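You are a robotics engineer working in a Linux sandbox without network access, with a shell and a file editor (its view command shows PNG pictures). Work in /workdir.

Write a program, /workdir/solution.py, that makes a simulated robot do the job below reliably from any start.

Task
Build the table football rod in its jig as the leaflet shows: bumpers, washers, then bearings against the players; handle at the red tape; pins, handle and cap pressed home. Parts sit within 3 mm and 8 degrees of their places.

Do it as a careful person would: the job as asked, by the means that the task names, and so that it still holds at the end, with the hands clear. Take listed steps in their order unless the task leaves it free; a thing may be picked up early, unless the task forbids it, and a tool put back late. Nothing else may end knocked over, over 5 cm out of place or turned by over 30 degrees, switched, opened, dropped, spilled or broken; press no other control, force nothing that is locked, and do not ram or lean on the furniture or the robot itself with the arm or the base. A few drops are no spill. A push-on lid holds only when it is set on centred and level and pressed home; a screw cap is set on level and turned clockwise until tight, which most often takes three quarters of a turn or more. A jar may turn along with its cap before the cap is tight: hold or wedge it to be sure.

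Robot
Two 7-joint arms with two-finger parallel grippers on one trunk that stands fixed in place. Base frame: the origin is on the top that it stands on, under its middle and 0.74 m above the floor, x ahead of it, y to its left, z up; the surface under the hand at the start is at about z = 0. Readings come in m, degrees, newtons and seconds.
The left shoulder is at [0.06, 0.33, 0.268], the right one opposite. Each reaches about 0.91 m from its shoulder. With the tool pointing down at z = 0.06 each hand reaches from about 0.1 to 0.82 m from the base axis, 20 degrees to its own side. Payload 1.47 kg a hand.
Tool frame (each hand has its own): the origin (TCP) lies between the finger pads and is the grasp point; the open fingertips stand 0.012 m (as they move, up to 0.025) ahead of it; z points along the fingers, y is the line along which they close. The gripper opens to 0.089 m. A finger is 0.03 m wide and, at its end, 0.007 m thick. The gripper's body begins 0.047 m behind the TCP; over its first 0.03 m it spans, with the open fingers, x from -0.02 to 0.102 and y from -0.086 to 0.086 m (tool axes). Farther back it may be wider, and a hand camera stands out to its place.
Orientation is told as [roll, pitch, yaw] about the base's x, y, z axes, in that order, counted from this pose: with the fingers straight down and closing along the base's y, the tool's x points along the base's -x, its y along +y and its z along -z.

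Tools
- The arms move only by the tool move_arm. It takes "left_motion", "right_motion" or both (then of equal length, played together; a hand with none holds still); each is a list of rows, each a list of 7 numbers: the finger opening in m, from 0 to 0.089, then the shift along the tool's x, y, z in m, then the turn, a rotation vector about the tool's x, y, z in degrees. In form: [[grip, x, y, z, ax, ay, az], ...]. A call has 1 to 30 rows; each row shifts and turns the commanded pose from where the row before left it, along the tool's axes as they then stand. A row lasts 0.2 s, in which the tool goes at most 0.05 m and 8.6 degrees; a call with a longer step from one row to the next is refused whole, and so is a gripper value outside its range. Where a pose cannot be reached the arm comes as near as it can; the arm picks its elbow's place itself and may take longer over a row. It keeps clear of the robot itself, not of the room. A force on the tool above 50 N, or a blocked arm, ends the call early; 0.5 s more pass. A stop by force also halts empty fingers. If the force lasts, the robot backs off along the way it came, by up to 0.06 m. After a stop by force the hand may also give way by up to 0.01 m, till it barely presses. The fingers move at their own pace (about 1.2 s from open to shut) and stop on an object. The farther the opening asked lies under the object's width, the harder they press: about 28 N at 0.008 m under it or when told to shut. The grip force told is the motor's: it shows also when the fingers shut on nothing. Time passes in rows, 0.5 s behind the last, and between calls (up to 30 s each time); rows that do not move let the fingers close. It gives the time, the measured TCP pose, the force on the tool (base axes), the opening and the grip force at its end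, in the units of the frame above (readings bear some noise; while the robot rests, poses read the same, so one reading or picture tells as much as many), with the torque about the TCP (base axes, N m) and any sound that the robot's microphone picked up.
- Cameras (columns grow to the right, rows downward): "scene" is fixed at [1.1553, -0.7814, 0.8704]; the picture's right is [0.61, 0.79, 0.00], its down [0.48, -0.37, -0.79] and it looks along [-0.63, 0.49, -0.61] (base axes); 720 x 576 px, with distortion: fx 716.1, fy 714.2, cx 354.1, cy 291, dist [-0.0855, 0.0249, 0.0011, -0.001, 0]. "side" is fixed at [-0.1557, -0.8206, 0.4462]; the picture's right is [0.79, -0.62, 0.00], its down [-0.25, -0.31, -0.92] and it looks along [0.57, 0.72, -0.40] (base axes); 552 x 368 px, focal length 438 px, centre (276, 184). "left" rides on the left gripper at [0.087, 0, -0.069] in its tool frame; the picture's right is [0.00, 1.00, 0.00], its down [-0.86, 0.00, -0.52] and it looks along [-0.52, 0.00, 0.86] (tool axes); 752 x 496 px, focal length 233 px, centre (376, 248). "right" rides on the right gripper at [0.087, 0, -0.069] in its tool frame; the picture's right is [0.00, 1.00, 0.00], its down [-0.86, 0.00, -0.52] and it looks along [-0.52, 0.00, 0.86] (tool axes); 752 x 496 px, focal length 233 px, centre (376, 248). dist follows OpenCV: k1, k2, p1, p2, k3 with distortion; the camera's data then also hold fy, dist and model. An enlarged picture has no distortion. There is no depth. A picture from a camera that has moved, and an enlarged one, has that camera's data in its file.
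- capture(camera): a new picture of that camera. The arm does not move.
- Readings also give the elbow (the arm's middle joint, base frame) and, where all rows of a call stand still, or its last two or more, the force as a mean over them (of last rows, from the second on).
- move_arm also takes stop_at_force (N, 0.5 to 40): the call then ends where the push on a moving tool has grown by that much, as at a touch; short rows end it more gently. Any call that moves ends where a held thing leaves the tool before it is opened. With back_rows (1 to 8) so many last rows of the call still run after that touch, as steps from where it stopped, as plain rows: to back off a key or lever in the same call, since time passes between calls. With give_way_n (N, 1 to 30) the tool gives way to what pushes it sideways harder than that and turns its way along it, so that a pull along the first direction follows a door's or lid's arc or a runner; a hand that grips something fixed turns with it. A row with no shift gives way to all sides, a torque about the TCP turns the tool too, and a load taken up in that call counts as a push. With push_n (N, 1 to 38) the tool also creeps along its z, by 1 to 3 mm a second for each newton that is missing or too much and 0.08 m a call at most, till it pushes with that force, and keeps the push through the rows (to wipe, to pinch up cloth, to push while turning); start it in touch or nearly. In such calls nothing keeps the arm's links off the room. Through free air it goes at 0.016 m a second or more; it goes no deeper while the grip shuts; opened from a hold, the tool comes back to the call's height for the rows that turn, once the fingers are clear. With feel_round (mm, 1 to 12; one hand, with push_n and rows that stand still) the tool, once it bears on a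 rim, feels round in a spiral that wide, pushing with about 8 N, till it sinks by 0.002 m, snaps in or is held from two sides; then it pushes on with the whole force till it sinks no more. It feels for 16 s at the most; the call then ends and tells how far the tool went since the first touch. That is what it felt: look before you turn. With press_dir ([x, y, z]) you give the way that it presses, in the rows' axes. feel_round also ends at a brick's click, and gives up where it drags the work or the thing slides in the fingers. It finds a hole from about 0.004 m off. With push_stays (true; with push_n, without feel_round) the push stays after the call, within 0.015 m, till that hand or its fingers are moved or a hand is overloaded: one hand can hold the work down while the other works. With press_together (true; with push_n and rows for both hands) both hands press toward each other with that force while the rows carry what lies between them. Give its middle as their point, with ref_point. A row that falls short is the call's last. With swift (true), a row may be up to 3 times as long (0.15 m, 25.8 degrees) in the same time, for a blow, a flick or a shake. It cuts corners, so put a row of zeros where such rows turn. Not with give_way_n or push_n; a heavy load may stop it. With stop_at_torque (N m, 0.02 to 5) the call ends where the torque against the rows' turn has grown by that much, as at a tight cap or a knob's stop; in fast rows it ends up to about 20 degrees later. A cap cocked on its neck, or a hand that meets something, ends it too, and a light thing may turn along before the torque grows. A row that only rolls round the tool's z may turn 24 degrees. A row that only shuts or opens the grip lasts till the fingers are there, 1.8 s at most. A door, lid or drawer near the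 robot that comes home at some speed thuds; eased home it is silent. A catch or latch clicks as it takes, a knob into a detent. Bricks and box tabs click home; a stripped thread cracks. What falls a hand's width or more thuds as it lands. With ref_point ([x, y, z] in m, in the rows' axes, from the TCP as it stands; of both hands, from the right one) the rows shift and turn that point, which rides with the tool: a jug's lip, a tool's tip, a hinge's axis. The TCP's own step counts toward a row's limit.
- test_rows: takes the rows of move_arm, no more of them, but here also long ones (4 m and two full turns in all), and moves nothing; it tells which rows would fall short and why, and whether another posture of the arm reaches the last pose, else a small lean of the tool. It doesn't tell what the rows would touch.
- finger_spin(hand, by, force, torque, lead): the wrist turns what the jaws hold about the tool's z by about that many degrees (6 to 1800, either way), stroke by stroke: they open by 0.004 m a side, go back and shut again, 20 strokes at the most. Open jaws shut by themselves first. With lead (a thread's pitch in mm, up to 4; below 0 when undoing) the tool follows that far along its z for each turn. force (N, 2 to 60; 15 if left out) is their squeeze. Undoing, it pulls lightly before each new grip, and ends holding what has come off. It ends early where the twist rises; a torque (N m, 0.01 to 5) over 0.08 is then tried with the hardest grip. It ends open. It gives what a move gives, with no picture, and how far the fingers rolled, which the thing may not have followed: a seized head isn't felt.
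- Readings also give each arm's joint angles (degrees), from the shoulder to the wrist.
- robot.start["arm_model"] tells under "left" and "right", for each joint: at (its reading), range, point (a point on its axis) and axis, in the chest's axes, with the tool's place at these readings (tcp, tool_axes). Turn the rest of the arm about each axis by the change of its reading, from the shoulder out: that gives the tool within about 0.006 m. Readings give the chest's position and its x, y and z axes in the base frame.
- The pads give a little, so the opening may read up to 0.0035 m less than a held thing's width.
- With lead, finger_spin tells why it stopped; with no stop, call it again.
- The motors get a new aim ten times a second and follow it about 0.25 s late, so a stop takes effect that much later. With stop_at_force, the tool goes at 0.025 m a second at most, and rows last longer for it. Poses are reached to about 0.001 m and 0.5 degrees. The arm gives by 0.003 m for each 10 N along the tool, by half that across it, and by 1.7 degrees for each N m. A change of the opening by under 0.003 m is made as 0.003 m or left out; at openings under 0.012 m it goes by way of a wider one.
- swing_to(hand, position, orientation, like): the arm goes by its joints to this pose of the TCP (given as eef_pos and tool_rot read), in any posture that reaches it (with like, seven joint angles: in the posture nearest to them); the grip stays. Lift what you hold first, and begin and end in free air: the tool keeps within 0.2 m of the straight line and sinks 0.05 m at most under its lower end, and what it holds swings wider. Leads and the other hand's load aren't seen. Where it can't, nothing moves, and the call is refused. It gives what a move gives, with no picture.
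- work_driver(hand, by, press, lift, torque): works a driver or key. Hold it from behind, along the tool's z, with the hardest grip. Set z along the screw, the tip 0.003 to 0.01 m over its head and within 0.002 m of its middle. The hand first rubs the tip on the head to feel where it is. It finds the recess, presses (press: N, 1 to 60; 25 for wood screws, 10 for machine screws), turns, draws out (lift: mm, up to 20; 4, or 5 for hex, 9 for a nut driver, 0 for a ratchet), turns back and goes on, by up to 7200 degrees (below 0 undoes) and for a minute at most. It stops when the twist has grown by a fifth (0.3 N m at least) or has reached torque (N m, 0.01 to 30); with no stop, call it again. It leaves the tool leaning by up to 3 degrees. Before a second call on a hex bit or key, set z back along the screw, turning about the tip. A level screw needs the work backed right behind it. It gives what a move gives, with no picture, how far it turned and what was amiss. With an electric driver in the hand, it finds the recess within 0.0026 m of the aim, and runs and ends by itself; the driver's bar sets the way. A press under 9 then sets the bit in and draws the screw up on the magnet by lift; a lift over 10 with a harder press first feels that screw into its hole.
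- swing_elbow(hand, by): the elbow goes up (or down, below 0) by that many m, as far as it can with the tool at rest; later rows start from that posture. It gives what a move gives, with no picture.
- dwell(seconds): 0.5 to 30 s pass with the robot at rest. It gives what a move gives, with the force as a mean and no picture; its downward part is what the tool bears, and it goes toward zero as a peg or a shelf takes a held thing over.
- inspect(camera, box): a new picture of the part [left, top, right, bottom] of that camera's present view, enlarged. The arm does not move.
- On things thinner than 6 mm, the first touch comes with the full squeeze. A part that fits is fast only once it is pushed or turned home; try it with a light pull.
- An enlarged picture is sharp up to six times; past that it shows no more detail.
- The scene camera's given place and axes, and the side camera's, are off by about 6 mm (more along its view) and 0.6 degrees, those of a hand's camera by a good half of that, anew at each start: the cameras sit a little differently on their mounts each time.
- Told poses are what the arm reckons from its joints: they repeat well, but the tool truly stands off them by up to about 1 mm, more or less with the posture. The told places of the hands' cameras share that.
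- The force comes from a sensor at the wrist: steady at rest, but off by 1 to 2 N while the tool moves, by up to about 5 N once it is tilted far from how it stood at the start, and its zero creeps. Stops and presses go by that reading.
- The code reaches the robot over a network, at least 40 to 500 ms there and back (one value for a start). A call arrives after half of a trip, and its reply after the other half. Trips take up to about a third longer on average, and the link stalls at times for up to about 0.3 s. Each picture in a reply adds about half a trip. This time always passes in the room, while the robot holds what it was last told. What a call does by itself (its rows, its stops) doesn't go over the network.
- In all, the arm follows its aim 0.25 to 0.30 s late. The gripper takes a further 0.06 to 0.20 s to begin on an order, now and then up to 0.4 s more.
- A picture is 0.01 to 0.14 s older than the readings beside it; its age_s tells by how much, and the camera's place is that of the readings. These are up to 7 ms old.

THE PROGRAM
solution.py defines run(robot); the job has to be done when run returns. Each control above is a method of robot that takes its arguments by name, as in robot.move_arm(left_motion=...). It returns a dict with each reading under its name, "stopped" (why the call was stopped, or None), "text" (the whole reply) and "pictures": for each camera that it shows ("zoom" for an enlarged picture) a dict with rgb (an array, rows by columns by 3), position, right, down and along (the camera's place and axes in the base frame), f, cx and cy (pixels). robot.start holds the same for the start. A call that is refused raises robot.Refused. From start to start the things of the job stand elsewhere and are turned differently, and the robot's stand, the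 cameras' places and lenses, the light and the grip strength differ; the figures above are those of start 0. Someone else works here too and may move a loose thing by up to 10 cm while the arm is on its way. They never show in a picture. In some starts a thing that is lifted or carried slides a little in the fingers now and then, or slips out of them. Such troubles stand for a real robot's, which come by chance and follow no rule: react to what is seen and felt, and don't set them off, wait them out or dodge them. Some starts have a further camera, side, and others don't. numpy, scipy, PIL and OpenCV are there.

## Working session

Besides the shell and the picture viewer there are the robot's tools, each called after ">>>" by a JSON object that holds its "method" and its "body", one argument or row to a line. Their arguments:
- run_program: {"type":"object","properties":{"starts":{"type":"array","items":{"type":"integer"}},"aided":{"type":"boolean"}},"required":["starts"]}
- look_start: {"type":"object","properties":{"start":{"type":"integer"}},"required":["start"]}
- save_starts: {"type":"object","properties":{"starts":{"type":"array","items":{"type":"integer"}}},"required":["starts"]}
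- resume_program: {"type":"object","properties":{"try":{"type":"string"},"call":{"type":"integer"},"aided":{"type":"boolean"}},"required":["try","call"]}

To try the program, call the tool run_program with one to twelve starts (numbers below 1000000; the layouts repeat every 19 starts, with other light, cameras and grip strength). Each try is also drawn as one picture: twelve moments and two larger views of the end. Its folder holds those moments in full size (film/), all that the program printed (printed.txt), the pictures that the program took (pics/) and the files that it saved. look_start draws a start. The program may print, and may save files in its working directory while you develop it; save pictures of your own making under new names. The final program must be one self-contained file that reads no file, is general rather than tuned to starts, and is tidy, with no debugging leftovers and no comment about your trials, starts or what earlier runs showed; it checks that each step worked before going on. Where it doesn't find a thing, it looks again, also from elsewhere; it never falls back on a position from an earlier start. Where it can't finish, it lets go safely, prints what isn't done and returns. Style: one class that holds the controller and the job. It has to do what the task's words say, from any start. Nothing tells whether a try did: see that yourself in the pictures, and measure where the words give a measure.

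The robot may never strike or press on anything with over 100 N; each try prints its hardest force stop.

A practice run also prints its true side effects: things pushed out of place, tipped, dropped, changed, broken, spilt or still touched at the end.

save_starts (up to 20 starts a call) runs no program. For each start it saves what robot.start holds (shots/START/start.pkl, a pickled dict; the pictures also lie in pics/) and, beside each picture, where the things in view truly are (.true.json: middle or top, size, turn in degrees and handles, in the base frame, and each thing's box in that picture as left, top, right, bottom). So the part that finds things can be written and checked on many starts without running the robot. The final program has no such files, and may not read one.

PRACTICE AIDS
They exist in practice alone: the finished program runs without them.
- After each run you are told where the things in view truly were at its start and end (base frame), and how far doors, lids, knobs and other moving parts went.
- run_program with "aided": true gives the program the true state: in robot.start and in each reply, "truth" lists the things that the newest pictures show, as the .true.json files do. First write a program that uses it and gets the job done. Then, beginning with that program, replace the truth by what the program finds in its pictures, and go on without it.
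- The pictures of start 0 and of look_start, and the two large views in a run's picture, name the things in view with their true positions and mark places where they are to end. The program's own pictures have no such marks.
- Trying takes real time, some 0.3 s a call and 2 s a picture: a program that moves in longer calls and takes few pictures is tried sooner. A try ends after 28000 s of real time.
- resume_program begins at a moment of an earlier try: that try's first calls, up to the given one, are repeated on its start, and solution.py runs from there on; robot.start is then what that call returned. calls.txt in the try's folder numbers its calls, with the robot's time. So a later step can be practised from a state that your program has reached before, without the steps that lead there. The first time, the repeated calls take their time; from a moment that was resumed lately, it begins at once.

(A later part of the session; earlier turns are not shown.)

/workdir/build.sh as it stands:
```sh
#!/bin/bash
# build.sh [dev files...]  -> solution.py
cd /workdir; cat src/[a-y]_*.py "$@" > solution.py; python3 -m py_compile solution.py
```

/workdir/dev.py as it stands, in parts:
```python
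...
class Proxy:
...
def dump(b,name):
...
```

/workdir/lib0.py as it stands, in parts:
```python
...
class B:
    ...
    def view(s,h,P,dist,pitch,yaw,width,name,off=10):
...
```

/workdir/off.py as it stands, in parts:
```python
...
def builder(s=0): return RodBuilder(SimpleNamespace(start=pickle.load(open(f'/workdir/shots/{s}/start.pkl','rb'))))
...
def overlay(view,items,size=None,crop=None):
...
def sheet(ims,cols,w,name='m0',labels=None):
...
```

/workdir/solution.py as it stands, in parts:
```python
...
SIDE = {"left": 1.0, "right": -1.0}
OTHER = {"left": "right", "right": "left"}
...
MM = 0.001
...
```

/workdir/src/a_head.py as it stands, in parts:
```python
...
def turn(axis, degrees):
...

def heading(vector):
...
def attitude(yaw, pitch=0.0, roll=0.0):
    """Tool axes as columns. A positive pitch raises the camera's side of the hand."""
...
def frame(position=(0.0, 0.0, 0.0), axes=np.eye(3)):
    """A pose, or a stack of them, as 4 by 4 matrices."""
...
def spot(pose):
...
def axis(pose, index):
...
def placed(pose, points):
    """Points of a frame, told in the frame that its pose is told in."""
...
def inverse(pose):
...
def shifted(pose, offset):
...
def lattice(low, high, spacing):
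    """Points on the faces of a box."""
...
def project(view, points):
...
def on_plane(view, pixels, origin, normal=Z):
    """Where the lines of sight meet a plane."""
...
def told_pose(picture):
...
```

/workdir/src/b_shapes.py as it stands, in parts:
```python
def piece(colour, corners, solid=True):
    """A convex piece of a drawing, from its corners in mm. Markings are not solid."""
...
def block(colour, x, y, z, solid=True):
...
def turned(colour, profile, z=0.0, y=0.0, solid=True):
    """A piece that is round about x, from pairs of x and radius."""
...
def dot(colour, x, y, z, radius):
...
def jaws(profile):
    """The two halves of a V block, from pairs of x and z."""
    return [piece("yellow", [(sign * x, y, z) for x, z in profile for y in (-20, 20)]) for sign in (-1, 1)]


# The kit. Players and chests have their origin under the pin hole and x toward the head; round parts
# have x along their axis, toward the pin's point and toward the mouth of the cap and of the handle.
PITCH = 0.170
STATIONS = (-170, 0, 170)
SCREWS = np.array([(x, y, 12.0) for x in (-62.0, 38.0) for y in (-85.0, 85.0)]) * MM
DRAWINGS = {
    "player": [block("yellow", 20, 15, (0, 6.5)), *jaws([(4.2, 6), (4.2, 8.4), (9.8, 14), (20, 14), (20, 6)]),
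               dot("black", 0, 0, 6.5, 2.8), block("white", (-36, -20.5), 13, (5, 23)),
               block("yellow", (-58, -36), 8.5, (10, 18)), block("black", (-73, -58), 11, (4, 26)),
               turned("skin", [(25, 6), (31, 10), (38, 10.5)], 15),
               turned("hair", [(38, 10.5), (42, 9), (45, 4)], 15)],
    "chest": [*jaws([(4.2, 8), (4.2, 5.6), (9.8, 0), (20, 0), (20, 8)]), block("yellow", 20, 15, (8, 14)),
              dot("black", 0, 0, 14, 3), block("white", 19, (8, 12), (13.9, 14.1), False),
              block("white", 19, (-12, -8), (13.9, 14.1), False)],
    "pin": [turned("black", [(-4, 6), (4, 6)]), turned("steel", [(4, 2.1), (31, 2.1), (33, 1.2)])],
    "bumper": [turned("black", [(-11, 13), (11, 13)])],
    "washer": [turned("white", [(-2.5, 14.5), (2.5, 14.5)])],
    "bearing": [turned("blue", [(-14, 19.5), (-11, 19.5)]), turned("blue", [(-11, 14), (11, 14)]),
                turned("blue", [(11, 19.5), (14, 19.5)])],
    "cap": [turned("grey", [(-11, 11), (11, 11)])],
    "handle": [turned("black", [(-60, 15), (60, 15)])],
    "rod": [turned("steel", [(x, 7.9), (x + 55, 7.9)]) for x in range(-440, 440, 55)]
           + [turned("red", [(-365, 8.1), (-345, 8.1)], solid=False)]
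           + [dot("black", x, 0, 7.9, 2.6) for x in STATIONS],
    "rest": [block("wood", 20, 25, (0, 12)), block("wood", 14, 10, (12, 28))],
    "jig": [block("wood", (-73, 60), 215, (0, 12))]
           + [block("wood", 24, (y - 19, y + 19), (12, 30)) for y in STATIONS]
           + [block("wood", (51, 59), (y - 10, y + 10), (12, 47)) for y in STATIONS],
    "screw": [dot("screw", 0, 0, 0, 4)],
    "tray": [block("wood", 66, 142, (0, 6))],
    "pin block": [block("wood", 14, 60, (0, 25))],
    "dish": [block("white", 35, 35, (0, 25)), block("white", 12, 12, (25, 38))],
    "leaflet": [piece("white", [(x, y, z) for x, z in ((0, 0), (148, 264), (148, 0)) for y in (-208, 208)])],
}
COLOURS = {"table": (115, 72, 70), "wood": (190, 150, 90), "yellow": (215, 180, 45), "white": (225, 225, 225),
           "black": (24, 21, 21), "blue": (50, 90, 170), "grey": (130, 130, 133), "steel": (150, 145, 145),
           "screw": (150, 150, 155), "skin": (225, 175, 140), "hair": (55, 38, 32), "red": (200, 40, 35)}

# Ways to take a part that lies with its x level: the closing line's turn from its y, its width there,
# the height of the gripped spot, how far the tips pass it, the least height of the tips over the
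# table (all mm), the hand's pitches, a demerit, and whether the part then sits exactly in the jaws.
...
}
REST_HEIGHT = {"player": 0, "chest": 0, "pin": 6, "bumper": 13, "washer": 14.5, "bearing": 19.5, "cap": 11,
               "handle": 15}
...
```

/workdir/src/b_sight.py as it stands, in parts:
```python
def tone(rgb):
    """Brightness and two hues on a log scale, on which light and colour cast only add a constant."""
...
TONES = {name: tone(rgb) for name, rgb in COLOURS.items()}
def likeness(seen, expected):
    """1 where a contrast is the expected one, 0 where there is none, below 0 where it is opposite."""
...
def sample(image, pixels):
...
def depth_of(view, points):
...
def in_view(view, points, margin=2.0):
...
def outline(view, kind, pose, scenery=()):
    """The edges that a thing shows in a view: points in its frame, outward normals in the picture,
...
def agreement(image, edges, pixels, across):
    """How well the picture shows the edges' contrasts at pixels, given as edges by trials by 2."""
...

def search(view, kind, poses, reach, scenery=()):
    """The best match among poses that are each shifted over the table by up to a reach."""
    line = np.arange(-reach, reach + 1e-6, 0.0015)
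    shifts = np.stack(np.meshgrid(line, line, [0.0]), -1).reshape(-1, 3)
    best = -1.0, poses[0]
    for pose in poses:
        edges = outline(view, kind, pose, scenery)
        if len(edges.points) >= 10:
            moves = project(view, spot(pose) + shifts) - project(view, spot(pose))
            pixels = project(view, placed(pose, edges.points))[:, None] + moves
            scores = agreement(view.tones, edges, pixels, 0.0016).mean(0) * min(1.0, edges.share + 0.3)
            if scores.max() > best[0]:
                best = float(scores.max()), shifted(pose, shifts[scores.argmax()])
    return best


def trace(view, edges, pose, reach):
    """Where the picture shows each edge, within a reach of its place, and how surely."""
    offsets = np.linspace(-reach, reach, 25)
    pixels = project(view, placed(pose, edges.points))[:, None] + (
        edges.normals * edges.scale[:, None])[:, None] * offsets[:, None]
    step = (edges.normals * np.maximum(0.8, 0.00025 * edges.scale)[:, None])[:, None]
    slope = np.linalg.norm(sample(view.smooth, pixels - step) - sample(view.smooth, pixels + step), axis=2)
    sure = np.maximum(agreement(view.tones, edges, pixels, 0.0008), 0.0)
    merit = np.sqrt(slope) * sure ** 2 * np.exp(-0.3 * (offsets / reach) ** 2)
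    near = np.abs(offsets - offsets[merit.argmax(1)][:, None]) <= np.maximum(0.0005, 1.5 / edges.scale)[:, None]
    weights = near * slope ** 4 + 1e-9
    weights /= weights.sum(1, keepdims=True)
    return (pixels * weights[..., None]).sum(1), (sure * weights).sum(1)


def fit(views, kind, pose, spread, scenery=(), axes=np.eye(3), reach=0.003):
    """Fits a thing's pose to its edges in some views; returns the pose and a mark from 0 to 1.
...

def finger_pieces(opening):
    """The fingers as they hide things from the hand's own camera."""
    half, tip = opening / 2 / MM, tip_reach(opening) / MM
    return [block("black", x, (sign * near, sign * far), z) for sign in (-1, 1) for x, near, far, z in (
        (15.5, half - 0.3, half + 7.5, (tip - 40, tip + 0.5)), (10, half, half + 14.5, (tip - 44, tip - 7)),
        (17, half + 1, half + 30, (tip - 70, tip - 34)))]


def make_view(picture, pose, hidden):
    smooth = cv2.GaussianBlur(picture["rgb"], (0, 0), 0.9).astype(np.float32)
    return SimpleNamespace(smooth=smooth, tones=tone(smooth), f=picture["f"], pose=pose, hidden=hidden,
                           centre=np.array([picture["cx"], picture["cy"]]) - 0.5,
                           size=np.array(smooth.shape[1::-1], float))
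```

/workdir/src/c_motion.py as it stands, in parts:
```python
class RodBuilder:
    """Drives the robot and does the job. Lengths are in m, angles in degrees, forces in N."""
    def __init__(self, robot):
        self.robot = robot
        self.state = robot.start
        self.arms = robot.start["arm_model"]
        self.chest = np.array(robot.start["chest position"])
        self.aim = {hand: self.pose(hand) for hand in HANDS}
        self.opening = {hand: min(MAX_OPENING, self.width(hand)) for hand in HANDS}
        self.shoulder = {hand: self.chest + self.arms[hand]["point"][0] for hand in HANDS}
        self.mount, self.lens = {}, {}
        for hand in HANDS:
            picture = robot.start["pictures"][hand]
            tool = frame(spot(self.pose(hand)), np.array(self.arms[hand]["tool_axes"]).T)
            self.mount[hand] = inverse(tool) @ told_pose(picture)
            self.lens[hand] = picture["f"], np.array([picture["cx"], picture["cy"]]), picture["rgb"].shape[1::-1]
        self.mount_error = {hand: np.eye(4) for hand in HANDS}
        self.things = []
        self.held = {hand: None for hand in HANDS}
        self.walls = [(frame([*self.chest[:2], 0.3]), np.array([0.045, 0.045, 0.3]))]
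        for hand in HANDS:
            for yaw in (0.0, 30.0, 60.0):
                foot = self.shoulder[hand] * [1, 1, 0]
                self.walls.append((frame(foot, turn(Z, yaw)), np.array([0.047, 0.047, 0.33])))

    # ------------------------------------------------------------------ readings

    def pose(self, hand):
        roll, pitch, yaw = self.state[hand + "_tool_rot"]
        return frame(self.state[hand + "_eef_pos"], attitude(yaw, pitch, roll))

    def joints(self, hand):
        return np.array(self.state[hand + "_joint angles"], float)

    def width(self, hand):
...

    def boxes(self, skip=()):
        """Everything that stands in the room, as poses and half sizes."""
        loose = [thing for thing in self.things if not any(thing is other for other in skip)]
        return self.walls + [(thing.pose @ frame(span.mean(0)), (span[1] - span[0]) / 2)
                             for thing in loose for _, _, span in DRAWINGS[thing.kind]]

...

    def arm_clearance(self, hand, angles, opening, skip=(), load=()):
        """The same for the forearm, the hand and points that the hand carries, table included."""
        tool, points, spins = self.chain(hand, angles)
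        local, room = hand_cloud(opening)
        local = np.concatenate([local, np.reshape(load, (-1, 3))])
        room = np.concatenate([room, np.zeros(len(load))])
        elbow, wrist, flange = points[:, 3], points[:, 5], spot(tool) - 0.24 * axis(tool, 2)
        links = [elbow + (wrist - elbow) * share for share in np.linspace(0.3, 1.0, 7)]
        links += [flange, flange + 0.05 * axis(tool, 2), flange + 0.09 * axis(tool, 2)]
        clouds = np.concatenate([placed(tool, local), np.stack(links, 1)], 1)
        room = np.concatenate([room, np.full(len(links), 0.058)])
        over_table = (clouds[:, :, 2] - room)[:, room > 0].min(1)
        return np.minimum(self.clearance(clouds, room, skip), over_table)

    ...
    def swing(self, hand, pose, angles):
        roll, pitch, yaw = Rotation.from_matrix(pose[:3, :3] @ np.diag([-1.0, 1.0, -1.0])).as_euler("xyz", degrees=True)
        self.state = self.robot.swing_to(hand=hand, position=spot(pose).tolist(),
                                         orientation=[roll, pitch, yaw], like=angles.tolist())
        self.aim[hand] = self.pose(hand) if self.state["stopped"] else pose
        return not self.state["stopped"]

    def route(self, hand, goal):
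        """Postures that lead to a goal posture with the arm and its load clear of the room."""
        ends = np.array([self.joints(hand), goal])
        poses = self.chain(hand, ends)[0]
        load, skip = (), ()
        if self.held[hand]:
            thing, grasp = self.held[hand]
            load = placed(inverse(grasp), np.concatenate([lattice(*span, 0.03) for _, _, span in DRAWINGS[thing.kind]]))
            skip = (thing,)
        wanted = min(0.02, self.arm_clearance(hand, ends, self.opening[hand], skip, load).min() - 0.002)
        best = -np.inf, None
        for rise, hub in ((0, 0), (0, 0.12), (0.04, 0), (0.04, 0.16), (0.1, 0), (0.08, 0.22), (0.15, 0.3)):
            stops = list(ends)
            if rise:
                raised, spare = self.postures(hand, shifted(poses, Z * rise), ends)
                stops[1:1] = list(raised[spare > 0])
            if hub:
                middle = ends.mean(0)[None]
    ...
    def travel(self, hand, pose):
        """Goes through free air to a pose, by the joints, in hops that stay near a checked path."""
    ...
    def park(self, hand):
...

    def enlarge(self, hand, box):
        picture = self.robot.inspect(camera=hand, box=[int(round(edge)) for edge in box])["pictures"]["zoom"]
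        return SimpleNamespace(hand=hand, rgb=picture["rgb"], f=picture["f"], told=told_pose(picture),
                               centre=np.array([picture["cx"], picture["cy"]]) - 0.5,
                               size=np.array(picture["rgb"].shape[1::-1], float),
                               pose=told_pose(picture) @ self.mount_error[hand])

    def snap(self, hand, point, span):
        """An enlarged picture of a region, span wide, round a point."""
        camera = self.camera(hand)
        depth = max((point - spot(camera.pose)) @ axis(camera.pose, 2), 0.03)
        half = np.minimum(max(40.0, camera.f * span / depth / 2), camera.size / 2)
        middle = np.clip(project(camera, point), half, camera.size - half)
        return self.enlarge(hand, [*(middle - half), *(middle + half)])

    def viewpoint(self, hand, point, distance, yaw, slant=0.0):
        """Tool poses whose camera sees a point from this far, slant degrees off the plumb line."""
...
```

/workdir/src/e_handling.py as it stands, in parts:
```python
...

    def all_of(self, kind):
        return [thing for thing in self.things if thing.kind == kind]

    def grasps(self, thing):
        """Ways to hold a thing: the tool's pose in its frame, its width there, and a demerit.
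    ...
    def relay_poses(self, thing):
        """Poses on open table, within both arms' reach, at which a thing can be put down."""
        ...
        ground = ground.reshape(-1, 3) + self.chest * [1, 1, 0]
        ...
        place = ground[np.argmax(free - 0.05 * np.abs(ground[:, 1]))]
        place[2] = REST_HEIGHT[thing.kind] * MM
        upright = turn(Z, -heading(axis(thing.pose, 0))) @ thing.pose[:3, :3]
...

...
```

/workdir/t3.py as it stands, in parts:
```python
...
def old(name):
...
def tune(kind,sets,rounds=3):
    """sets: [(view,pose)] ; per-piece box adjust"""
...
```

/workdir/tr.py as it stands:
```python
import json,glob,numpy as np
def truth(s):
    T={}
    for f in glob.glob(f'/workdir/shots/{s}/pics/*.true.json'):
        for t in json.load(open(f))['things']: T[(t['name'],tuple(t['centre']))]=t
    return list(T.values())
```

View /workdir/pics/m0.png

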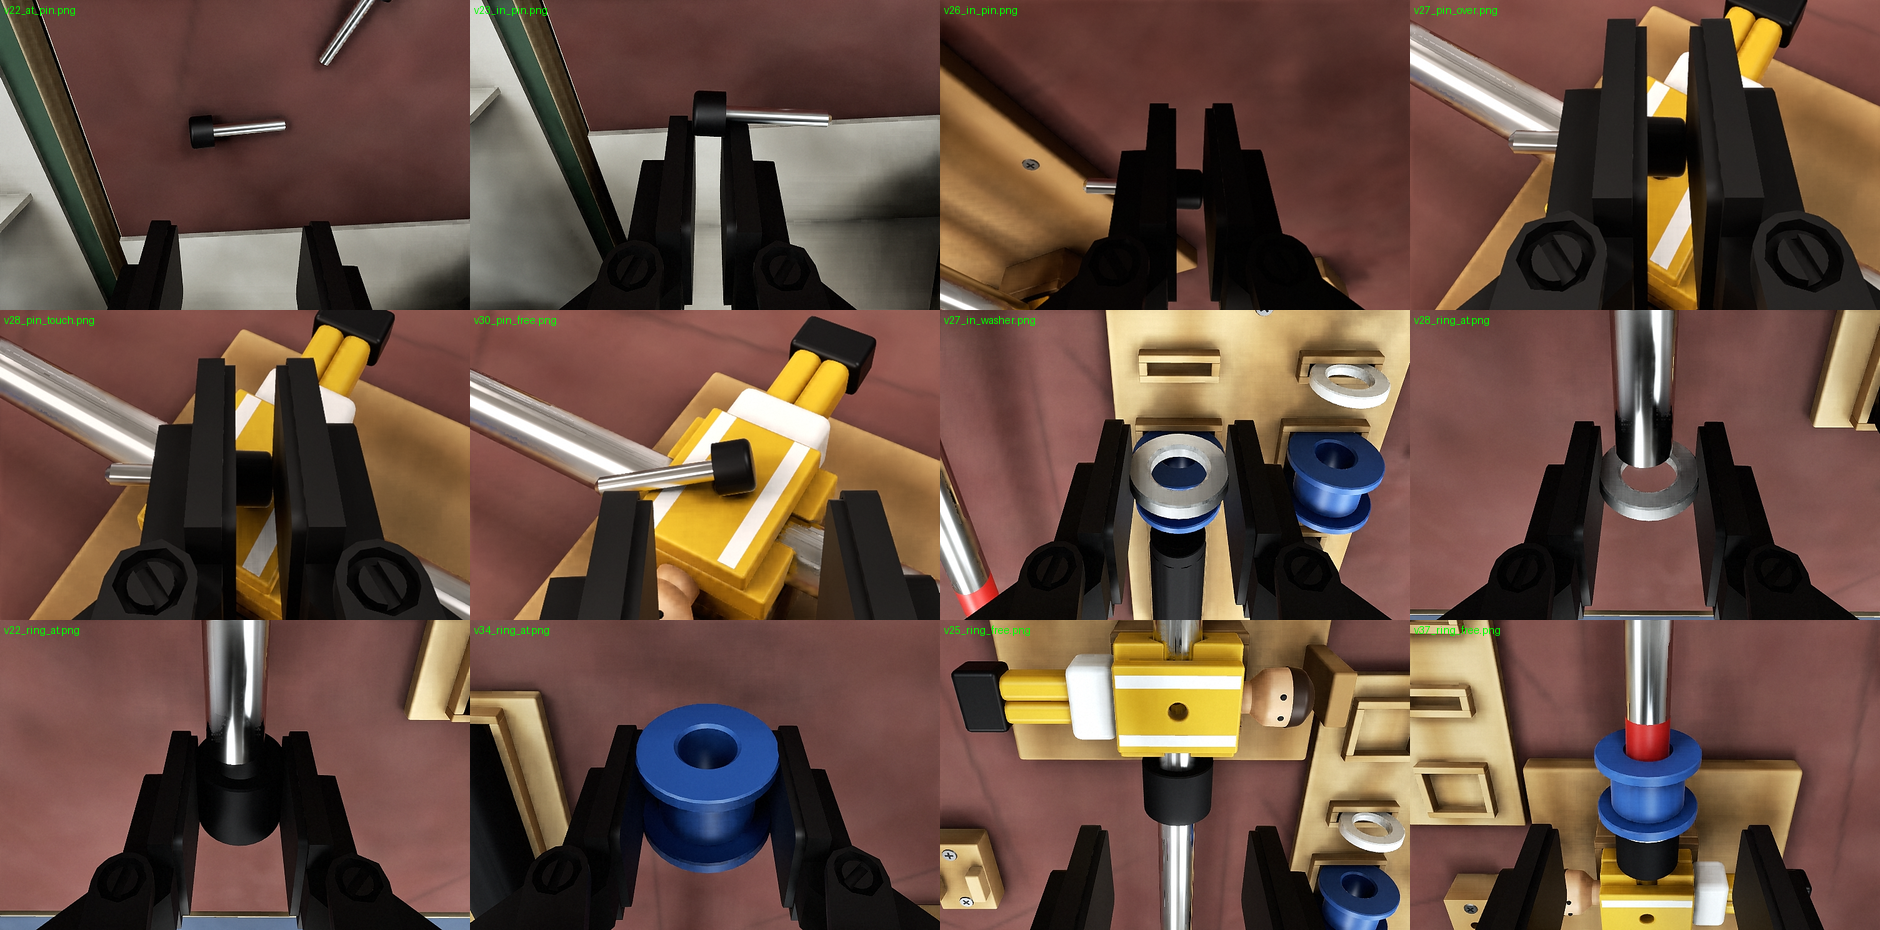

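```bash
cd /workdir && python3 - <<'E'
import re
s=open('src/b_shapes.py').read()
a=s.index('# The kit.'); b=s.index('COLOURS = {')
s=s[:a]+'''# The kit. Players and chests have their origin under the pin hole and x toward the head; round parts
# have x along their axis, toward the pin's point and toward the mouth of the cap and of the handle.
STATIONS = (-170, 0, 170)
SCREWS = np.array([(x, y, 12.0) for x in (-62.0, 38.0) for y in (-85.0, 85.0)]) * MM
NESTS = [(x, y, wide, long) for x in (-34, 34) for y, wide, long in ((117, 17, 15), (69, 18.5, 6.5), (21, 23.5, 18))]
NESTS += [(34, -52, 15, 15), (-34, -85, 19, 64)]
DRAWINGS = {
    "player": [block("yellow", 20, 15, (0, 6.5)), *jaws([(4.6, 6.5), (4.6, 9.3), (10.2, 15), (20, 15), (20, 6.5)]),
               dot("black", 0, 0, 6.5, 2.8), block("white", (-35.4, -20.7), 12.5, (8, 23.6)),
               block("yellow", (-58.8, -35.4), 8.4, (11, 20)), block("black", (-72.3, -58.8), 10.6, (9.5, 22)),
               turned("skin", [(24, 6), (30, 10), (37.6, 10.2)], 15.5),
               turned("hair", [(37.6, 10.5), (42.5, 9), (46.2, 4)], 15.5)],
    "chest": [*jaws([(4.6, 8), (4.6, 5.6), (10.2, 0), (19.8, 0), (19.8, 8)]), block("yellow", 19.8, 14.8, (8, 13.7)),
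              dot("black", 0, 0, 13.7, 2.9), block("white", 18.8, (8, 12), (13.6, 13.8), False),
              block("white", 18.8, (-12, -8), (13.6, 13.8), False)],
    "pin": [turned("black", [(-4, 6), (4, 6)]), turned("steel", [(4, 2), (31, 2), (33, 1.2)])],
    "bumper": [turned("black", [(-11, 13), (11, 13)])],
    "washer": [turned("white", [(-2.5, 14.5), (2.5, 14.5)])],
    "bearing": [turned("blue", [(-14, 19.6), (-10.8, 19.6)]), turned("blue", [(-10.8, 14), (10.8, 14)]),
                turned("blue", [(10.8, 19.6), (14, 19.6)])],
    "cap": [turned("grey", [(-11, 11.1), (11, 11.1)])],
    "handle": [turned("black", [(-60, 14.8), (60, 14.8)])],
    "rod": [turned("steel", [(x, 7.9), (x + 110, 7.9)]) for x in range(-440, 440, 110)]
           + [turned("red", [(-365, 8.1), (-345, 8.1)], solid=False)]
           + [dot("black", x, 0, 7.9, 2.6) for x in STATIONS],
    "rest": [block("wood", 15, 25, (0, 14))] + [block("wood", x, 10, (14, 28)) for x in ((-15, -9), (9, 15))],
    "jig": [block("wood", (-73, 60), 215, (0, 12))]
           + [block("wood", 24, (y - 19, y + 19), (12, 30)) for y in STATIONS]
           + [block("wood", (51, 59), (y - 10, y + 10), (12, 47)) for y in STATIONS],
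    "screw": [dot("screw", 0, 0, 0, 4)],
    "tray": [block("wood", 66, 142, (0, 6))]
            + [block("wood", (x - wide, x + wide), (y - long, y + long), (6, 11)) for x, y, wide, long in NESTS],
    "pin block": [block("wood", 14, 60, (0, 25))],
    "dish": [block("white", 35, 35, (0, 25)), block("white", 12, 12, (25, 38))],
    "leaflet": [piece("white", [(x, y, z) for x, z in ((0, 0), (148, 264), (148, 0)) for y in (-208, 208)])],
}
'''+s[b:]
s=s.replace('for y in (-20, 20)])','for y in (-19.8, 19.8)])')
open('src/b_shapes.py','w').write(s)
E
cat > t6.py <<'E'
exec(open('/workdir/t3.py').read())
def wire(view,items,k=1):
    im=np.clip(view.smooth,0,255).astype(np.uint8).copy()
    for kind,pose in items:
        for p in DRAWINGS[kind]:
            c=placed(pose,p.corners)
            if depth_of(view,c).min()<.02: continue
            px=project(view,c)
            if len(c)<=10:
                for i in range(len(c)):
                    for j in range(i):
                        if (np.abs(p.corners[i]-p.corners[j])>1e-6).sum()==1 or kind=='leaflet': cv2.line(im,tuple(np.round(px[i]*8).astype(int)),tuple(np.round(px[j]*8).astype(int)),(0,255,0),1,cv2.LINE_AA,3)
            else: cv2.polylines(im,[np.round(cv2.convexHull(px.astype(np.float32))*8).astype(np.int32)],True,(0,255,0),1,cv2.LINE_AA,3)
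    return im
if __name__=='__main__':
    c=-.07
    it=[('tray',frame([.439,c-.317,0])),('rest',frame([.188,c-.292,0])),('rest',frame([.188,c+.292,0])),('pin block',frame([.41,c-.065,0])),('jig',frame([.31,c,0]))]
    ims=[wire(old(n),it) for n in ('tr_top','tr_side','tr_side2','rest','rod_end')]
    v=old('pins'); L=frame(Z*.0065,turn(Y,8.2)); P=[]; sets=[]
    for uv in ((520,215),(65,335)):
        p=on_plane(v,np.array(uv),Z*.0065)*[1,1,0]
        s,po=search(v,'pin',frame(p,turn(Z,np.arange(0,360,10.)))@L,.003)
        po,q=fit([v],'pin',po,(3,3,.1,0,0,10)); print(spot(po),heading(axis(po,0)),s,q); sets.append((v,po))
    tune('pin',sets)
    ims.append(wire(v,[('pin',p) for _,p in sets]))
    sheet(ims,3,640)
E
python3 t6.py
```

```text
[ 0.585  -0.3201  0.0065] 171.67961573030846 0.7478629946708679 0.5617765511587517
[ 0.5318 -0.3753  0.0065] 80.09770319670481 0.8221231698989868 0.4976021463169105
   pin black -4.0..3.8 -5.8..5.9 -5.8..5.8
   pin steel 4.6..30.8 -0.9..1.6 -1.1..3.5
```

View /workdir/pics/m0.png

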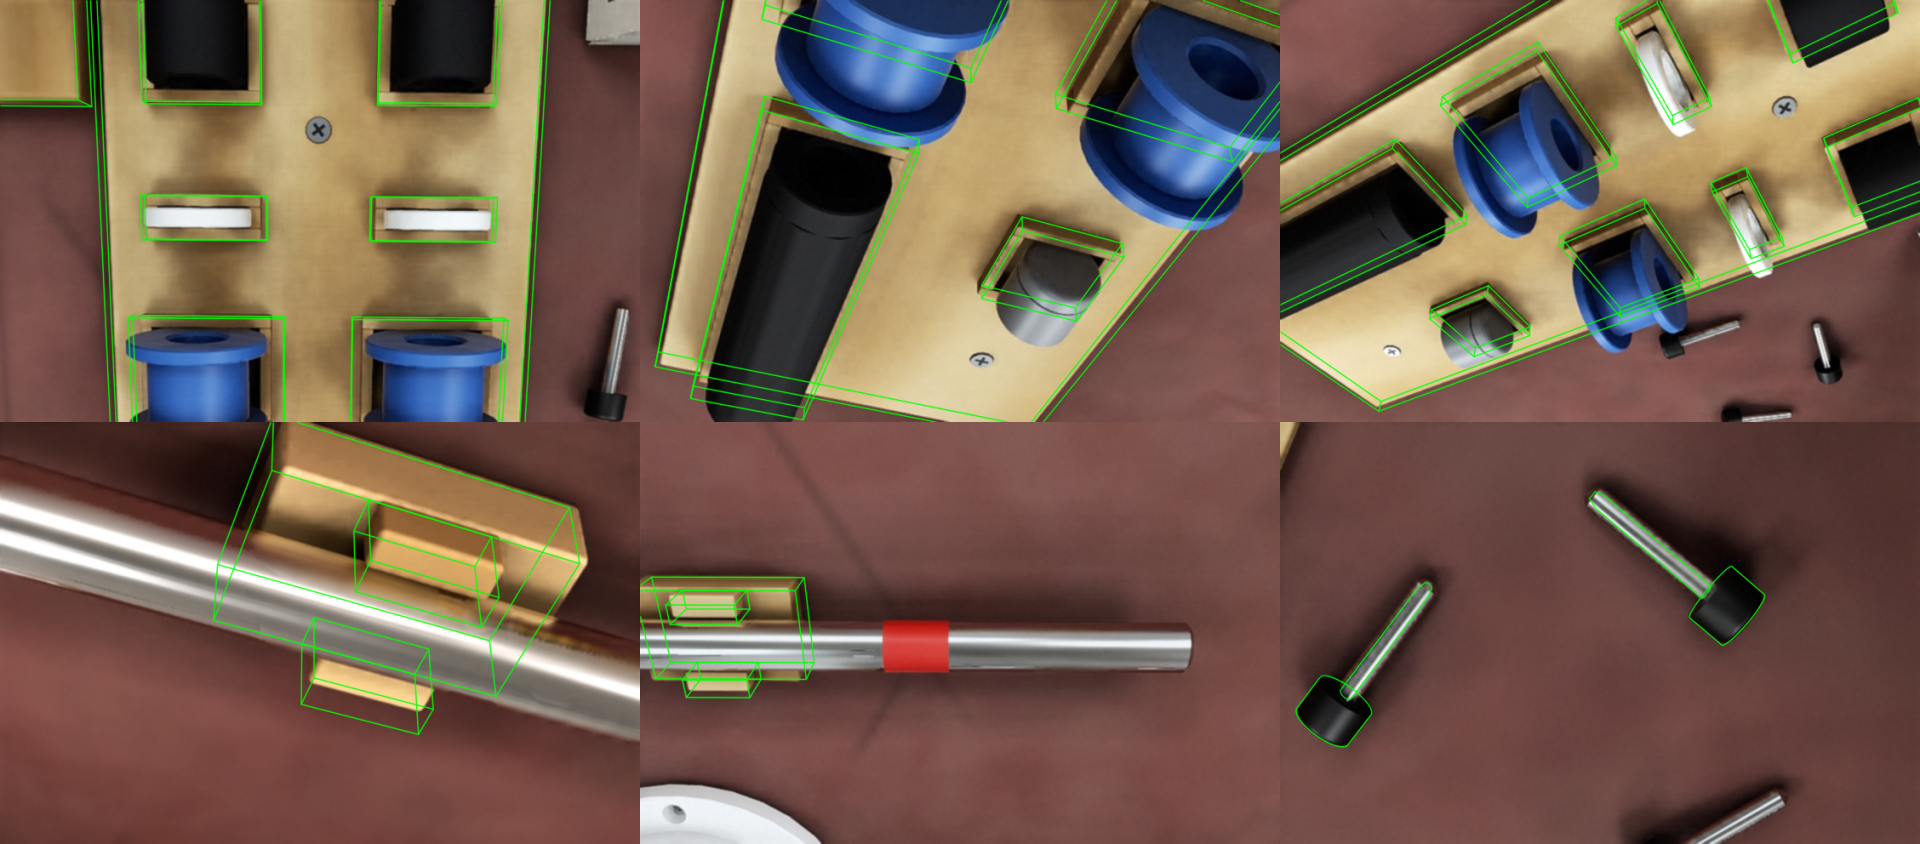

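```bash
cd /workdir && python3 - <<'E'
s=open('src/b_shapes.py').read()
s=s.replace('(14, 28)) for x in','(14, 26)) for x in').replace('[(4, 2), (31, 2), (33, 1.2)]','[(4, 2.1), (31.5, 2.1), (32.7, 1.2)]')
s=s.replace('''
# Ways to take a part''','''
# How many of each there are, and the patch of colour that gives one away: its size and its place (mm).
KIT = {"jig": (1, "wood", (133, 430), (-6.5, 0, 12)), "leaflet": (1, "white", (50, 400), (25, 0, 45)),
       "tray": (1, "wood", (132, 284), (0, 0, 6)), "rod": (1, "red", (14, 18), (-355, 0, 4)),
       "pin block": (1, "wood", (28, 120), (0, 0, 25)), "rest": (2, "wood", (30, 50), (0, 0, 14)),
       "player": (3, "yellow", (34, 34), (0, 0, 12)), "chest": (3, "yellow", (34, 34), (0, 0, 12)),
       "dish": (1, "white", (60, 60), (0, 0, 25)), "bearing": (2, "blue", (26, 26), (0, 0, 5)),
       "handle": (1, "black", (26, 26), (0, 0, 5)), "bumper": (2, "black", (20, 20), (0, 0, 5)),
       "washer": (2, "white", (10, 10), (0, 0, 5)), "cap": (1, "grey", (18, 18), (0, 0, 5)),
       "pin": (3, "black", (9, 9), (0, 0, 1))}
FIXTURES = ("jig", "leaflet", "tray", "pin block", "rest", "dish")

# How the parts lie when they are the right way up.
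LIES = {kind: frame() for kind in KIT}
LIES.update({kind: frame(Z * DRAWINGS[kind][0].high[2]) for kind in ("bumper", "washer", "bearing", "cap", "handle")},
            pin=frame(Z * 0.0065, turn(Y, 8.0)), rod=frame(Z * 0.022, turn(Z, 90.0)))

# Ways to take a part''')
a=s.index('REST_HEIGHT'); b=s.index('SQUEEZE')
s=s[:a]+s[b:]
open('src/b_shapes.py','w').write(s)

s=open('src/b_sight.py').read()
a=s.index('def search('); b=s.index('def trace(')
s=s[:a]+'''def search(view, kind, poses, reach, scenery=(), plane=(X, Y)):
    """The best match among poses that are each shifted within a plane by up to a reach, and its score."""
    step = max(0.0015, reach / 8)
    line = np.arange(-reach, reach + 1e-6, step)
    shifts = np.stack(np.meshgrid(line, line), -1).reshape(-1, 2)
    best = poses[0], -1.0
    for pose in poses:
        edges = outline(view, kind, pose, scenery)
        if len(edges.points) >= 10:
            points = placed(pose, edges.points)
            pixels = project(view, points)
            slopes = np.stack([project(view, points + way * 0.001) - pixels for way in plane], 1) / 0.001
            scores = agreement(view.tones, edges, pixels[:, None] + shifts @ slopes, step).mean(0)
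            scores *= min(1.0, edges.share + 0.3)
            if scores.max() > best[1]:
                best = shifted(pose, shifts[scores.argmax()] @ np.array(plane)), float(scores.max())
    return best


'''+s[b:]
s=s.replace('''def finger_pieces(''','''def patches(views, colour, size, height):
    """Places on a level plane that show a patch of this colour and size, the clearest first."""
    cell = 0.002
    grid = np.stack(np.meshgrid(np.arange(0.0, 0.72, cell), np.arange(-0.72, 0.72, cell), indexing="ij"), -1)
    grid = np.dstack([grid, np.full(grid.shape[:2], height)])
    inner = np.round(np.array(size[::-1]) / cell / 2).astype(int) * 2 + 1
    outer = inner + 2 * max(3, inner.min() // 4)
    expected = TONES[colour] - np.array([TONES[ground] for ground in ("table", "wood") if ground != colour])
    total, weights = np.zeros(grid.shape[:2]), np.full(grid.shape[:2], 0.01)
    for view in views:
        rays = grid - spot(view.pose)
        shown = in_view(view, grid)
        weight = shown * (rays[..., 2] ** 2 / (rays ** 2).sum(-1)) ** 3
        tones = sample(view.tones, project(view, grid))
        middle = cv2.blur(tones, inner.tolist())
        border = (cv2.blur(tones, outer.tolist()) * outer.prod() - middle * inner.prod()) / (outer.prod() - inner.prod())
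        seen = (middle - border)[:, :, None]
        match = likeness(seen, expected) * np.minimum(np.linalg.norm(seen, axis=3) / np.linalg.norm(expected, axis=1), 1.5)
        total += weight * match.max(2)
        weights += weight
    score = (total / weights).astype(np.float32)
    peaks = (score >= cv2.dilate(score, np.ones(np.maximum(inner[::-1] // 2, 7)))) & (score > 0.03)
    return grid[peaks][np.argsort(-score[peaks])]


def finger_pieces(''')
s=s.replace('''def make_view(picture, pose, hidden):
    smooth = cv2.GaussianBlur(picture["rgb"], (0, 0), 0.9).astype(np.float32)
    return SimpleNamespace(smooth=smooth, tones=tone(smooth), f=picture["f"], pose=pose, hidden=hidden,''','''def make_view(picture, pose, hidden, hand=None):
    smooth = cv2.GaussianBlur(picture["rgb"], (0, 0), 0.9).astype(np.float32)
    return SimpleNamespace(smooth=smooth, tones=tone(smooth), f=picture["f"], pose=pose, hidden=hidden, hand=hand,''')
open('src/b_sight.py','w').write(s)

s=open('src/c_motion.py').read()
s=s.replace('''        self.aim = {hand: self.pose(hand) for hand in HANDS}
''','''        self.bias = {hand: np.zeros(3) for hand in HANDS}
        self.aim = {hand: self.pose(hand) for hand in HANDS}
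''')
a=s.index('        self.walls = ['); b=s.index('    # ------------------------------------------------------------------ readings')
s=s[:a]+'''        self.walls = [(frame(self.chest * [1, 1, 0]), block("grey", 45, 45, (0, 600)))]
        self.walls += [(frame(self.shoulder[hand] * [1, 1, 0], turn(Z, yaw)), block("white", 47, 47, (0, 330)))
                       for hand in HANDS for yaw in (0.0, 30.0, 60.0)]

'''+s[b:]
s=s.replace('return frame(self.state[hand + "_eef_pos"], attitude(yaw, pitch, roll))','return frame(self.state[hand + "_eef_pos"] - self.bias[hand], attitude(yaw, pitch, roll))')
a=s.index('    def boxes('); b=s.index('    def arm_clearance(')
s=s[:a]+'''    def pieces(self, skip=()):
        """The pieces of all known things that no hand holds, each with its thing's pose."""
        skip = [thing.name for thing in skip] + [held[0].name for held in self.held.values() if held]
        return [(thing.pose, part) for thing in self.things if thing.name not in skip for part in DRAWINGS[thing.kind]]

    def clearance(self, clouds, room, skip=(), enough=0.03):
        """How much more than its room each cloud of points keeps from the things in the room."""
        least = np.full(len(clouds), enough)
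        reach = enough + np.max(room)
        low, high = clouds.min(1) - reach, clouds.max(1) + reach
        for pose, part in self.walls + self.pieces(skip):
            middle, half = placed(pose, (part.low + part.high) / 2), (part.high - part.low) / 2
            extent = np.abs(pose[:3, :3]) @ half
            near = ((middle + extent > low) & (middle - extent < high)).all(1)
            if part.solid and near.any():
                local = (clouds[near] - spot(pose)) @ pose[:3, :3]
                outside = np.maximum(part.low - local, local - part.high)
                distance = np.sqrt((np.maximum(outside, 0.0) ** 2).sum(2)) + np.minimum(outside.max(2), 0.0)
                if len(part.planes) == 5:
                    distance = np.maximum(distance, (local @ part.planes[:, :3].T + part.planes[:, 3]).max(2))
                least[near] = np.minimum(least[near], (distance - room).min(1))
        return least

'''+s[b:]
s=s.replace('position=spot(pose).tolist(),','position=(spot(pose) + self.bias[hand]).tolist(),')
s=s.replace('''        load, skip = (), ()
        if self.held[hand]:
            thing, grasp = self.held[hand]
            load = placed(inverse(grasp), np.concatenate([lattice(*span, 0.03) for _, _, span in DRAWINGS[thing.kind]]))
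            skip = (thing,)
''','''        load = ()
        if self.held[hand]:
            thing, grasp = self.held[hand]
            load = placed(inverse(grasp), np.concatenate([lattice(part.low, part.high, 0.03)
                                                          for part in DRAWINGS[thing.kind] if part.solid]))
''').replace('self.opening[hand], skip, load)','self.opening[hand], load=load)')
a=s.index('    def enlarge('); b=s.index('    def snap(')
s=s[:a]+'''    def enlarge(self, hand, box):
        picture = self.robot.inspect(camera=hand, box=[int(round(edge)) for edge in box])["pictures"]["zoom"]
        pose = shifted(told_pose(picture) @ self.mount_error[hand], -self.bias[hand])
        return make_view(picture, pose, [(self.pose(hand), part) for part in finger_pieces(self.width(hand))], hand)

'''+s[b:]
open('src/c_motion.py','w').write(s)
E
cat > src/d_vision.py <<'E'

    # ------------------------------------------------------------------ finding things

    def all_of(self, kind):
        return [thing for thing in self.things if thing.kind == kind]

    def scenery(self, point, reach, skip=()):
        """The known pieces round a point."""
        return [(pose, part) for pose, part in self.pieces(skip)
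                if np.linalg.norm(np.clip(placed(inverse(pose), point), part.low, part.high)
                                  - placed(inverse(pose), point)) < reach]

    def ground(self, point):
        """The height of the board or of the table under a point."""
        boards = [(thing.pose, DRAWINGS[thing.kind][0]) for thing in self.all_of("jig") + self.all_of("tray")]
        return max([0.0] + [part.high[2] for pose, part in boards
                            if (np.abs(placed(inverse(pose), point) - (part.low + part.high) / 2)
                                < (part.high - part.low) / 2)[:2].all()])

    def taken(self, point, kind, skip):
        """Whether a patch at this point belongs to a thing that is known already."""
        skip = list(skip) + ([] if kind in FIXTURES else self.all_of("jig") + self.all_of("tray"))
        skip += self.all_of("rod") if kind == "rest" else []
        for pose, part in self.walls + self.pieces(skip):
            local = placed(inverse(pose), point)
            if ((local > part.low - 0.002) & (local < part.high + 0.002))[:2].all():
                return True
        return False

    def match(self, views, kind, place, skip=()):
        """Fits a thing to the patch at a place. Returns its pose and a mark."""
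        patch = placed(LIES[kind], np.array(KIT[kind][3]) * MM)
        size = max(np.linalg.norm(part.corners, axis=1).max() for part in DRAWINGS[kind])
        square = kind in FIXTURES or kind == "rod"
        yaws = np.linspace(-1.0, 1.0, 9) * (3.0 if size > 0.1 else 12.0) if square else np.arange(0.0, 360.0, 12.0)
        floor = 0.0 if square else self.ground(place)
        poses = frame([*place[:2], floor], turn(Z, yaws)) @ shifted(LIES[kind], -patch * [1, 1, 0])
        scenery = self.scenery(spot(poses[0]), size + 0.04, skip)

        def steepness(view):
            line = spot(view.pose) - place
            return in_view(view, place, 25.0) * (0.2 + in_view(view, placed(poses[4], DRAWINGS[kind][0].corners)).mean()) \
                * line[2] ** 2 / (line @ line)

        views = sorted((view for view in views if steepness(view)), key=steepness, reverse=True)[:4 if square else 2]
        if not views:
            return poses[0], 0.0
        reach = 0.045 if kind == "handle" else 0.03 if square and size > 0.05 and kind != "rod" else 0.0075
        results = []
        for view in views[:2]:
            pose = search(view, kind, poses, reach, scenery)[0]
            pose = search(view, kind, pose @ frame(axes=pose[:3, :3].T @ turn(Z, [0.0, -0.3, 0.3] if square else [0.0, -5.0, 5.0]) @ pose[:3, :3]), 0.006, scenery)[0]
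            results.append(fit(views if square else [view], kind, pose, (4, 4, 0, 0, 0, 2 if square else 8), scenery, reach=0.004))
        return max(results, key=lambda result: result[1])

    def detect(self, views, kind, count, skip=()):
        """The poses of up to so many things of a kind that the views show, besides the known ones."""
        _, colour, size, place = KIT[kind]
        places = patches(views, colour, np.array(size) * MM, placed(LIES[kind], np.array(place) * MM)[2])
        found, tried = [], 0
        for place in places:
            if self.taken(place, kind, skip):
                continue
            pose, mark = self.match(views, kind, place, skip)
            tried += 1
            self.trace.append((kind, place, pose, mark))
            found = sorted(found + [(mark, pose)], key=lambda entry: -entry[0])
            found = [(mark, pose) for index, (mark, pose) in enumerate(found) if mark > FAIR and not any(
                np.linalg.norm(spot(pose) - spot(other)) < min(size) * MM for _, other in found[:index])]
            if sum(mark > GOOD for mark, _ in found) >= count or tried >= 8 + 3 * count:
                break
        return [pose for _, pose in found[:count]]
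E
cat >> src/b_shapes.py <<'E'
FAIR, GOOD = 0.2, 0.4
E
python3 - <<'E'
s=open('/workdir/src/e_handling.py').read()
s=s.replace('''    def all_of(self, kind):
        return [thing for thing in self.things if thing.kind == kind]

''','').replace('place[2] = REST_HEIGHT[thing.kind] * MM','place[2] = spot(LIES[thing.kind])[2]')
open('/workdir/src/e_handling.py','w').write(s)
E
cat > t7.py <<'E'
exec(open('/workdir/off.py').read())
import tr
NAMES={'football player':'player','player chest':'chest','push pin':'pin','rod bumper':'bumper','rod washer':'washer','rod bearing':'bearing','end cap':'cap','player rod':'rod'}
def go(s):
    D=pickle.load(open(f'runs/010_start{s}/data.pkl','rb')); b=builder(s%19); b.trace=[]
    views=[make_view(p,told_pose(p),[],h) for i,(h,p) in enumerate(D['tiles']) if i%3!=1]
    for kind,(n,*_) in KIT.items():
        t=time.time(); b.trace=[]
        for pose in b.detect(views,kind,n): b.things.append(SimpleNamespace(name=len(b.things),kind=kind,pose=pose))
        print(kind,len(b.all_of(kind)),'/',n,'%.1fs'%(time.time()-t),' '.join('(%d,%d)%.2f'%(*(spot(p)[:2]*1e3),m) for k,pl,p,m in b.trace))
    return b,views
if __name__=='__main__':
    b,views=go(int(sys.argv[1]))
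    sheet([overlay(v,[(t.kind,t.pose) for t in b.things]) for v in views],3,660)
E
python3 t7.py 20
```

```text
jig 1 / 1 3.3s (307,-67)0.30 (576,-81)0.13 (60,477)0.00 (490,-457)0.13 (447,-457)0.30 (690,-82)0.00 (379,641)0.05 (454,289)0.08 (446,388)0.09 (124,-175)0.16 (445,-165)0.11
leaflet 1 / 1 1.3s (503,-69)0.53
tray 1 / 1 2.0s (300,-4)0.28 (302,-141)0.25 (449,284)0.07 (22,-415)0.00 (686,-155)0.00 (114,-60)0.15 (232,663)0.09 (36,558)0.00 (368,664)0.07 (556,593)0.03 (688,-5)0.00
rod 1 / 1 1.0s (186,-66)0.51
pin block 1 / 1 2.3s (410,-140)0.34 (447,232)0.18 (254,-218)0.25 (126,-752)0.38 (436,276)0.16 (355,-219)0.28 (400,317)0.19 (70,-720)0.00 (113,-69)0.18 (452,151)0.22 (447,-118)0.14
rest 2 / 2 2.2s (452,186)0.30 (446,265)0.28 (118,-33)0.36 (390,323)0.22 (410,-176)0.40 (447,-75)0.20 (409,-132)0.24 (410,-151)0.30 (299,245)0.29 (184,213)0.38 (374,324)0.21 (251,-256)0.19 (355,-256)0.29 (186,-357)0.27
player 3 / 3 2.9s (448,192)0.55 (440,260)0.42 (396,329)0.43
chest 3 / 3 11.3s (438,-378)0.12 (112,-39)0.50 (56,-694)0.00 (445,-82)0.43 (300,244)0.23 (485,-408)0.07 (403,-326)0.12 (407,-113)0.06 (416,-120)0.04 (112,-39)0.50 (398,-408)0.10 (399,-407)0.10 (485,-327)0.09 (438,-498)0.03 (141,-32)0.23 (508,-380)0.07 (404,-326)0.12
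dish 1 / 1 2.0s (397,470)0.28 (191,-703)0.13 (222,662)0.31 (275,-243)0.27 (259,556)0.19 (678,-265)0.00 (630,-700)0.26 (260,-703)0.12 (678,112)0.00 (335,-182)0.19 (431,-94)0.13
bearing 2 / 2 1.5s (473,-361)0.54 (473,-361)0.54 (408,-358)0.32 (406,-361)0.52
handle 1 / 1 1.5s (408,-315)0.27 (457,-270)0.20 (407,-450)0.49
bumper 2 / 2 0.7s (473,-266)0.69 (407,-266)0.70
washer 2 / 2 0.9s (130,-30)0.48 (475,-376)0.00 (474,-376)0.00 (388,-494)0.32 (473,-314)0.67
cap 1 / 1 0.5s (475,-370)0.65
pin 3 / 3 1.1s (484,-376)0.00 (657,-266)0.00 (659,-259)0.00 (458,-379)0.00 (391,-378)0.71 (665,-123)0.00 (407,-27)0.76 (657,-127)0.00 (126,-227)0.80
```

```bash
cd /workdir && cat > src/d_a_survey.py <<'E'

    def survey(self, stands=((0.42, 0.25, 12.0), (0.28, 0.18, 0.0))):
        """Pictures of the whole work top, taken by both hands from high up."""
        views = []
        for ahead, aside, pitch in stands:
            for hand in sorted(HANDS, key=lambda hand: SIDE[hand] * spot(self.pose(hand))[1]):
                self.travel(hand, frame([ahead, SIDE[hand] * aside, 0.30], attitude(180.0, pitch)))
            views += [self.enlarge(hand, [left, 0, left + 440, 290]) for hand in HANDS for left in (0, 312)]
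        return views

    def screw_views(self, hand):
        """Pictures of the jig's screws from all round."""
        jig, views = self.all_of("jig")[0], []
        self.park(OTHER[hand])
        for along, yaw, slant, distance in ((0, 180, 0, 0.22), (1, 90, 25, 0.2), (-1, 90, -10, 0.2),
                                            (0, 180, 30, 0.27), (-1, 270, 25, 0.2), (1, 270, -10, 0.2)):
            point = placed(jig.pose, SCREWS.mean(0) + Y * along * SCREWS[:, 1].max())
            self.travel(hand, self.viewpoint(hand, point, distance, yaw, slant))
            views.append(self.snap(hand, point, 0.15 if along else 0.22))
        return views
E
cat > dev_r.py <<'E'
def slim(v): return dict(rgb=v.rgb,f=v.f,centre=v.centre,pose=v.pose,hand=v.hand,tool=v.hidden[0][0],width=v.width)
_mv=make_view
def make_view(picture,pose,hidden,hand=None):
    v=_mv(picture,pose,hidden,hand); v.rgb=picture['rgb']; return v
class Dev(RodBuilder):
    def enlarge(s,hand,box):
        v=RodBuilder.enlarge(s,hand,box); v.width=s.width(hand); return v
def run(robot):
    b=Dev(Proxy(robot,robot.start))
    c=[t for t in robot.start['truth'] if t['name']=='player rod'][0]['centre'][1]
    views=b.survey()
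    for k,p in (('jig',[.31,c,0]),('leaflet',[.518,c+.012,0])): b.things.append(SimpleNamespace(name=k,kind=k,pose=frame(p)))
    cal=b.screw_views('left')+b.screw_views('right')
    pickle.dump(dict(survey=[slim(v) for v in views],cal=[slim(v) for v in cal],c=c),open('data.pkl','wb'))
E
./build.sh dev.py dev_r.py
```

```text
(no output)
```

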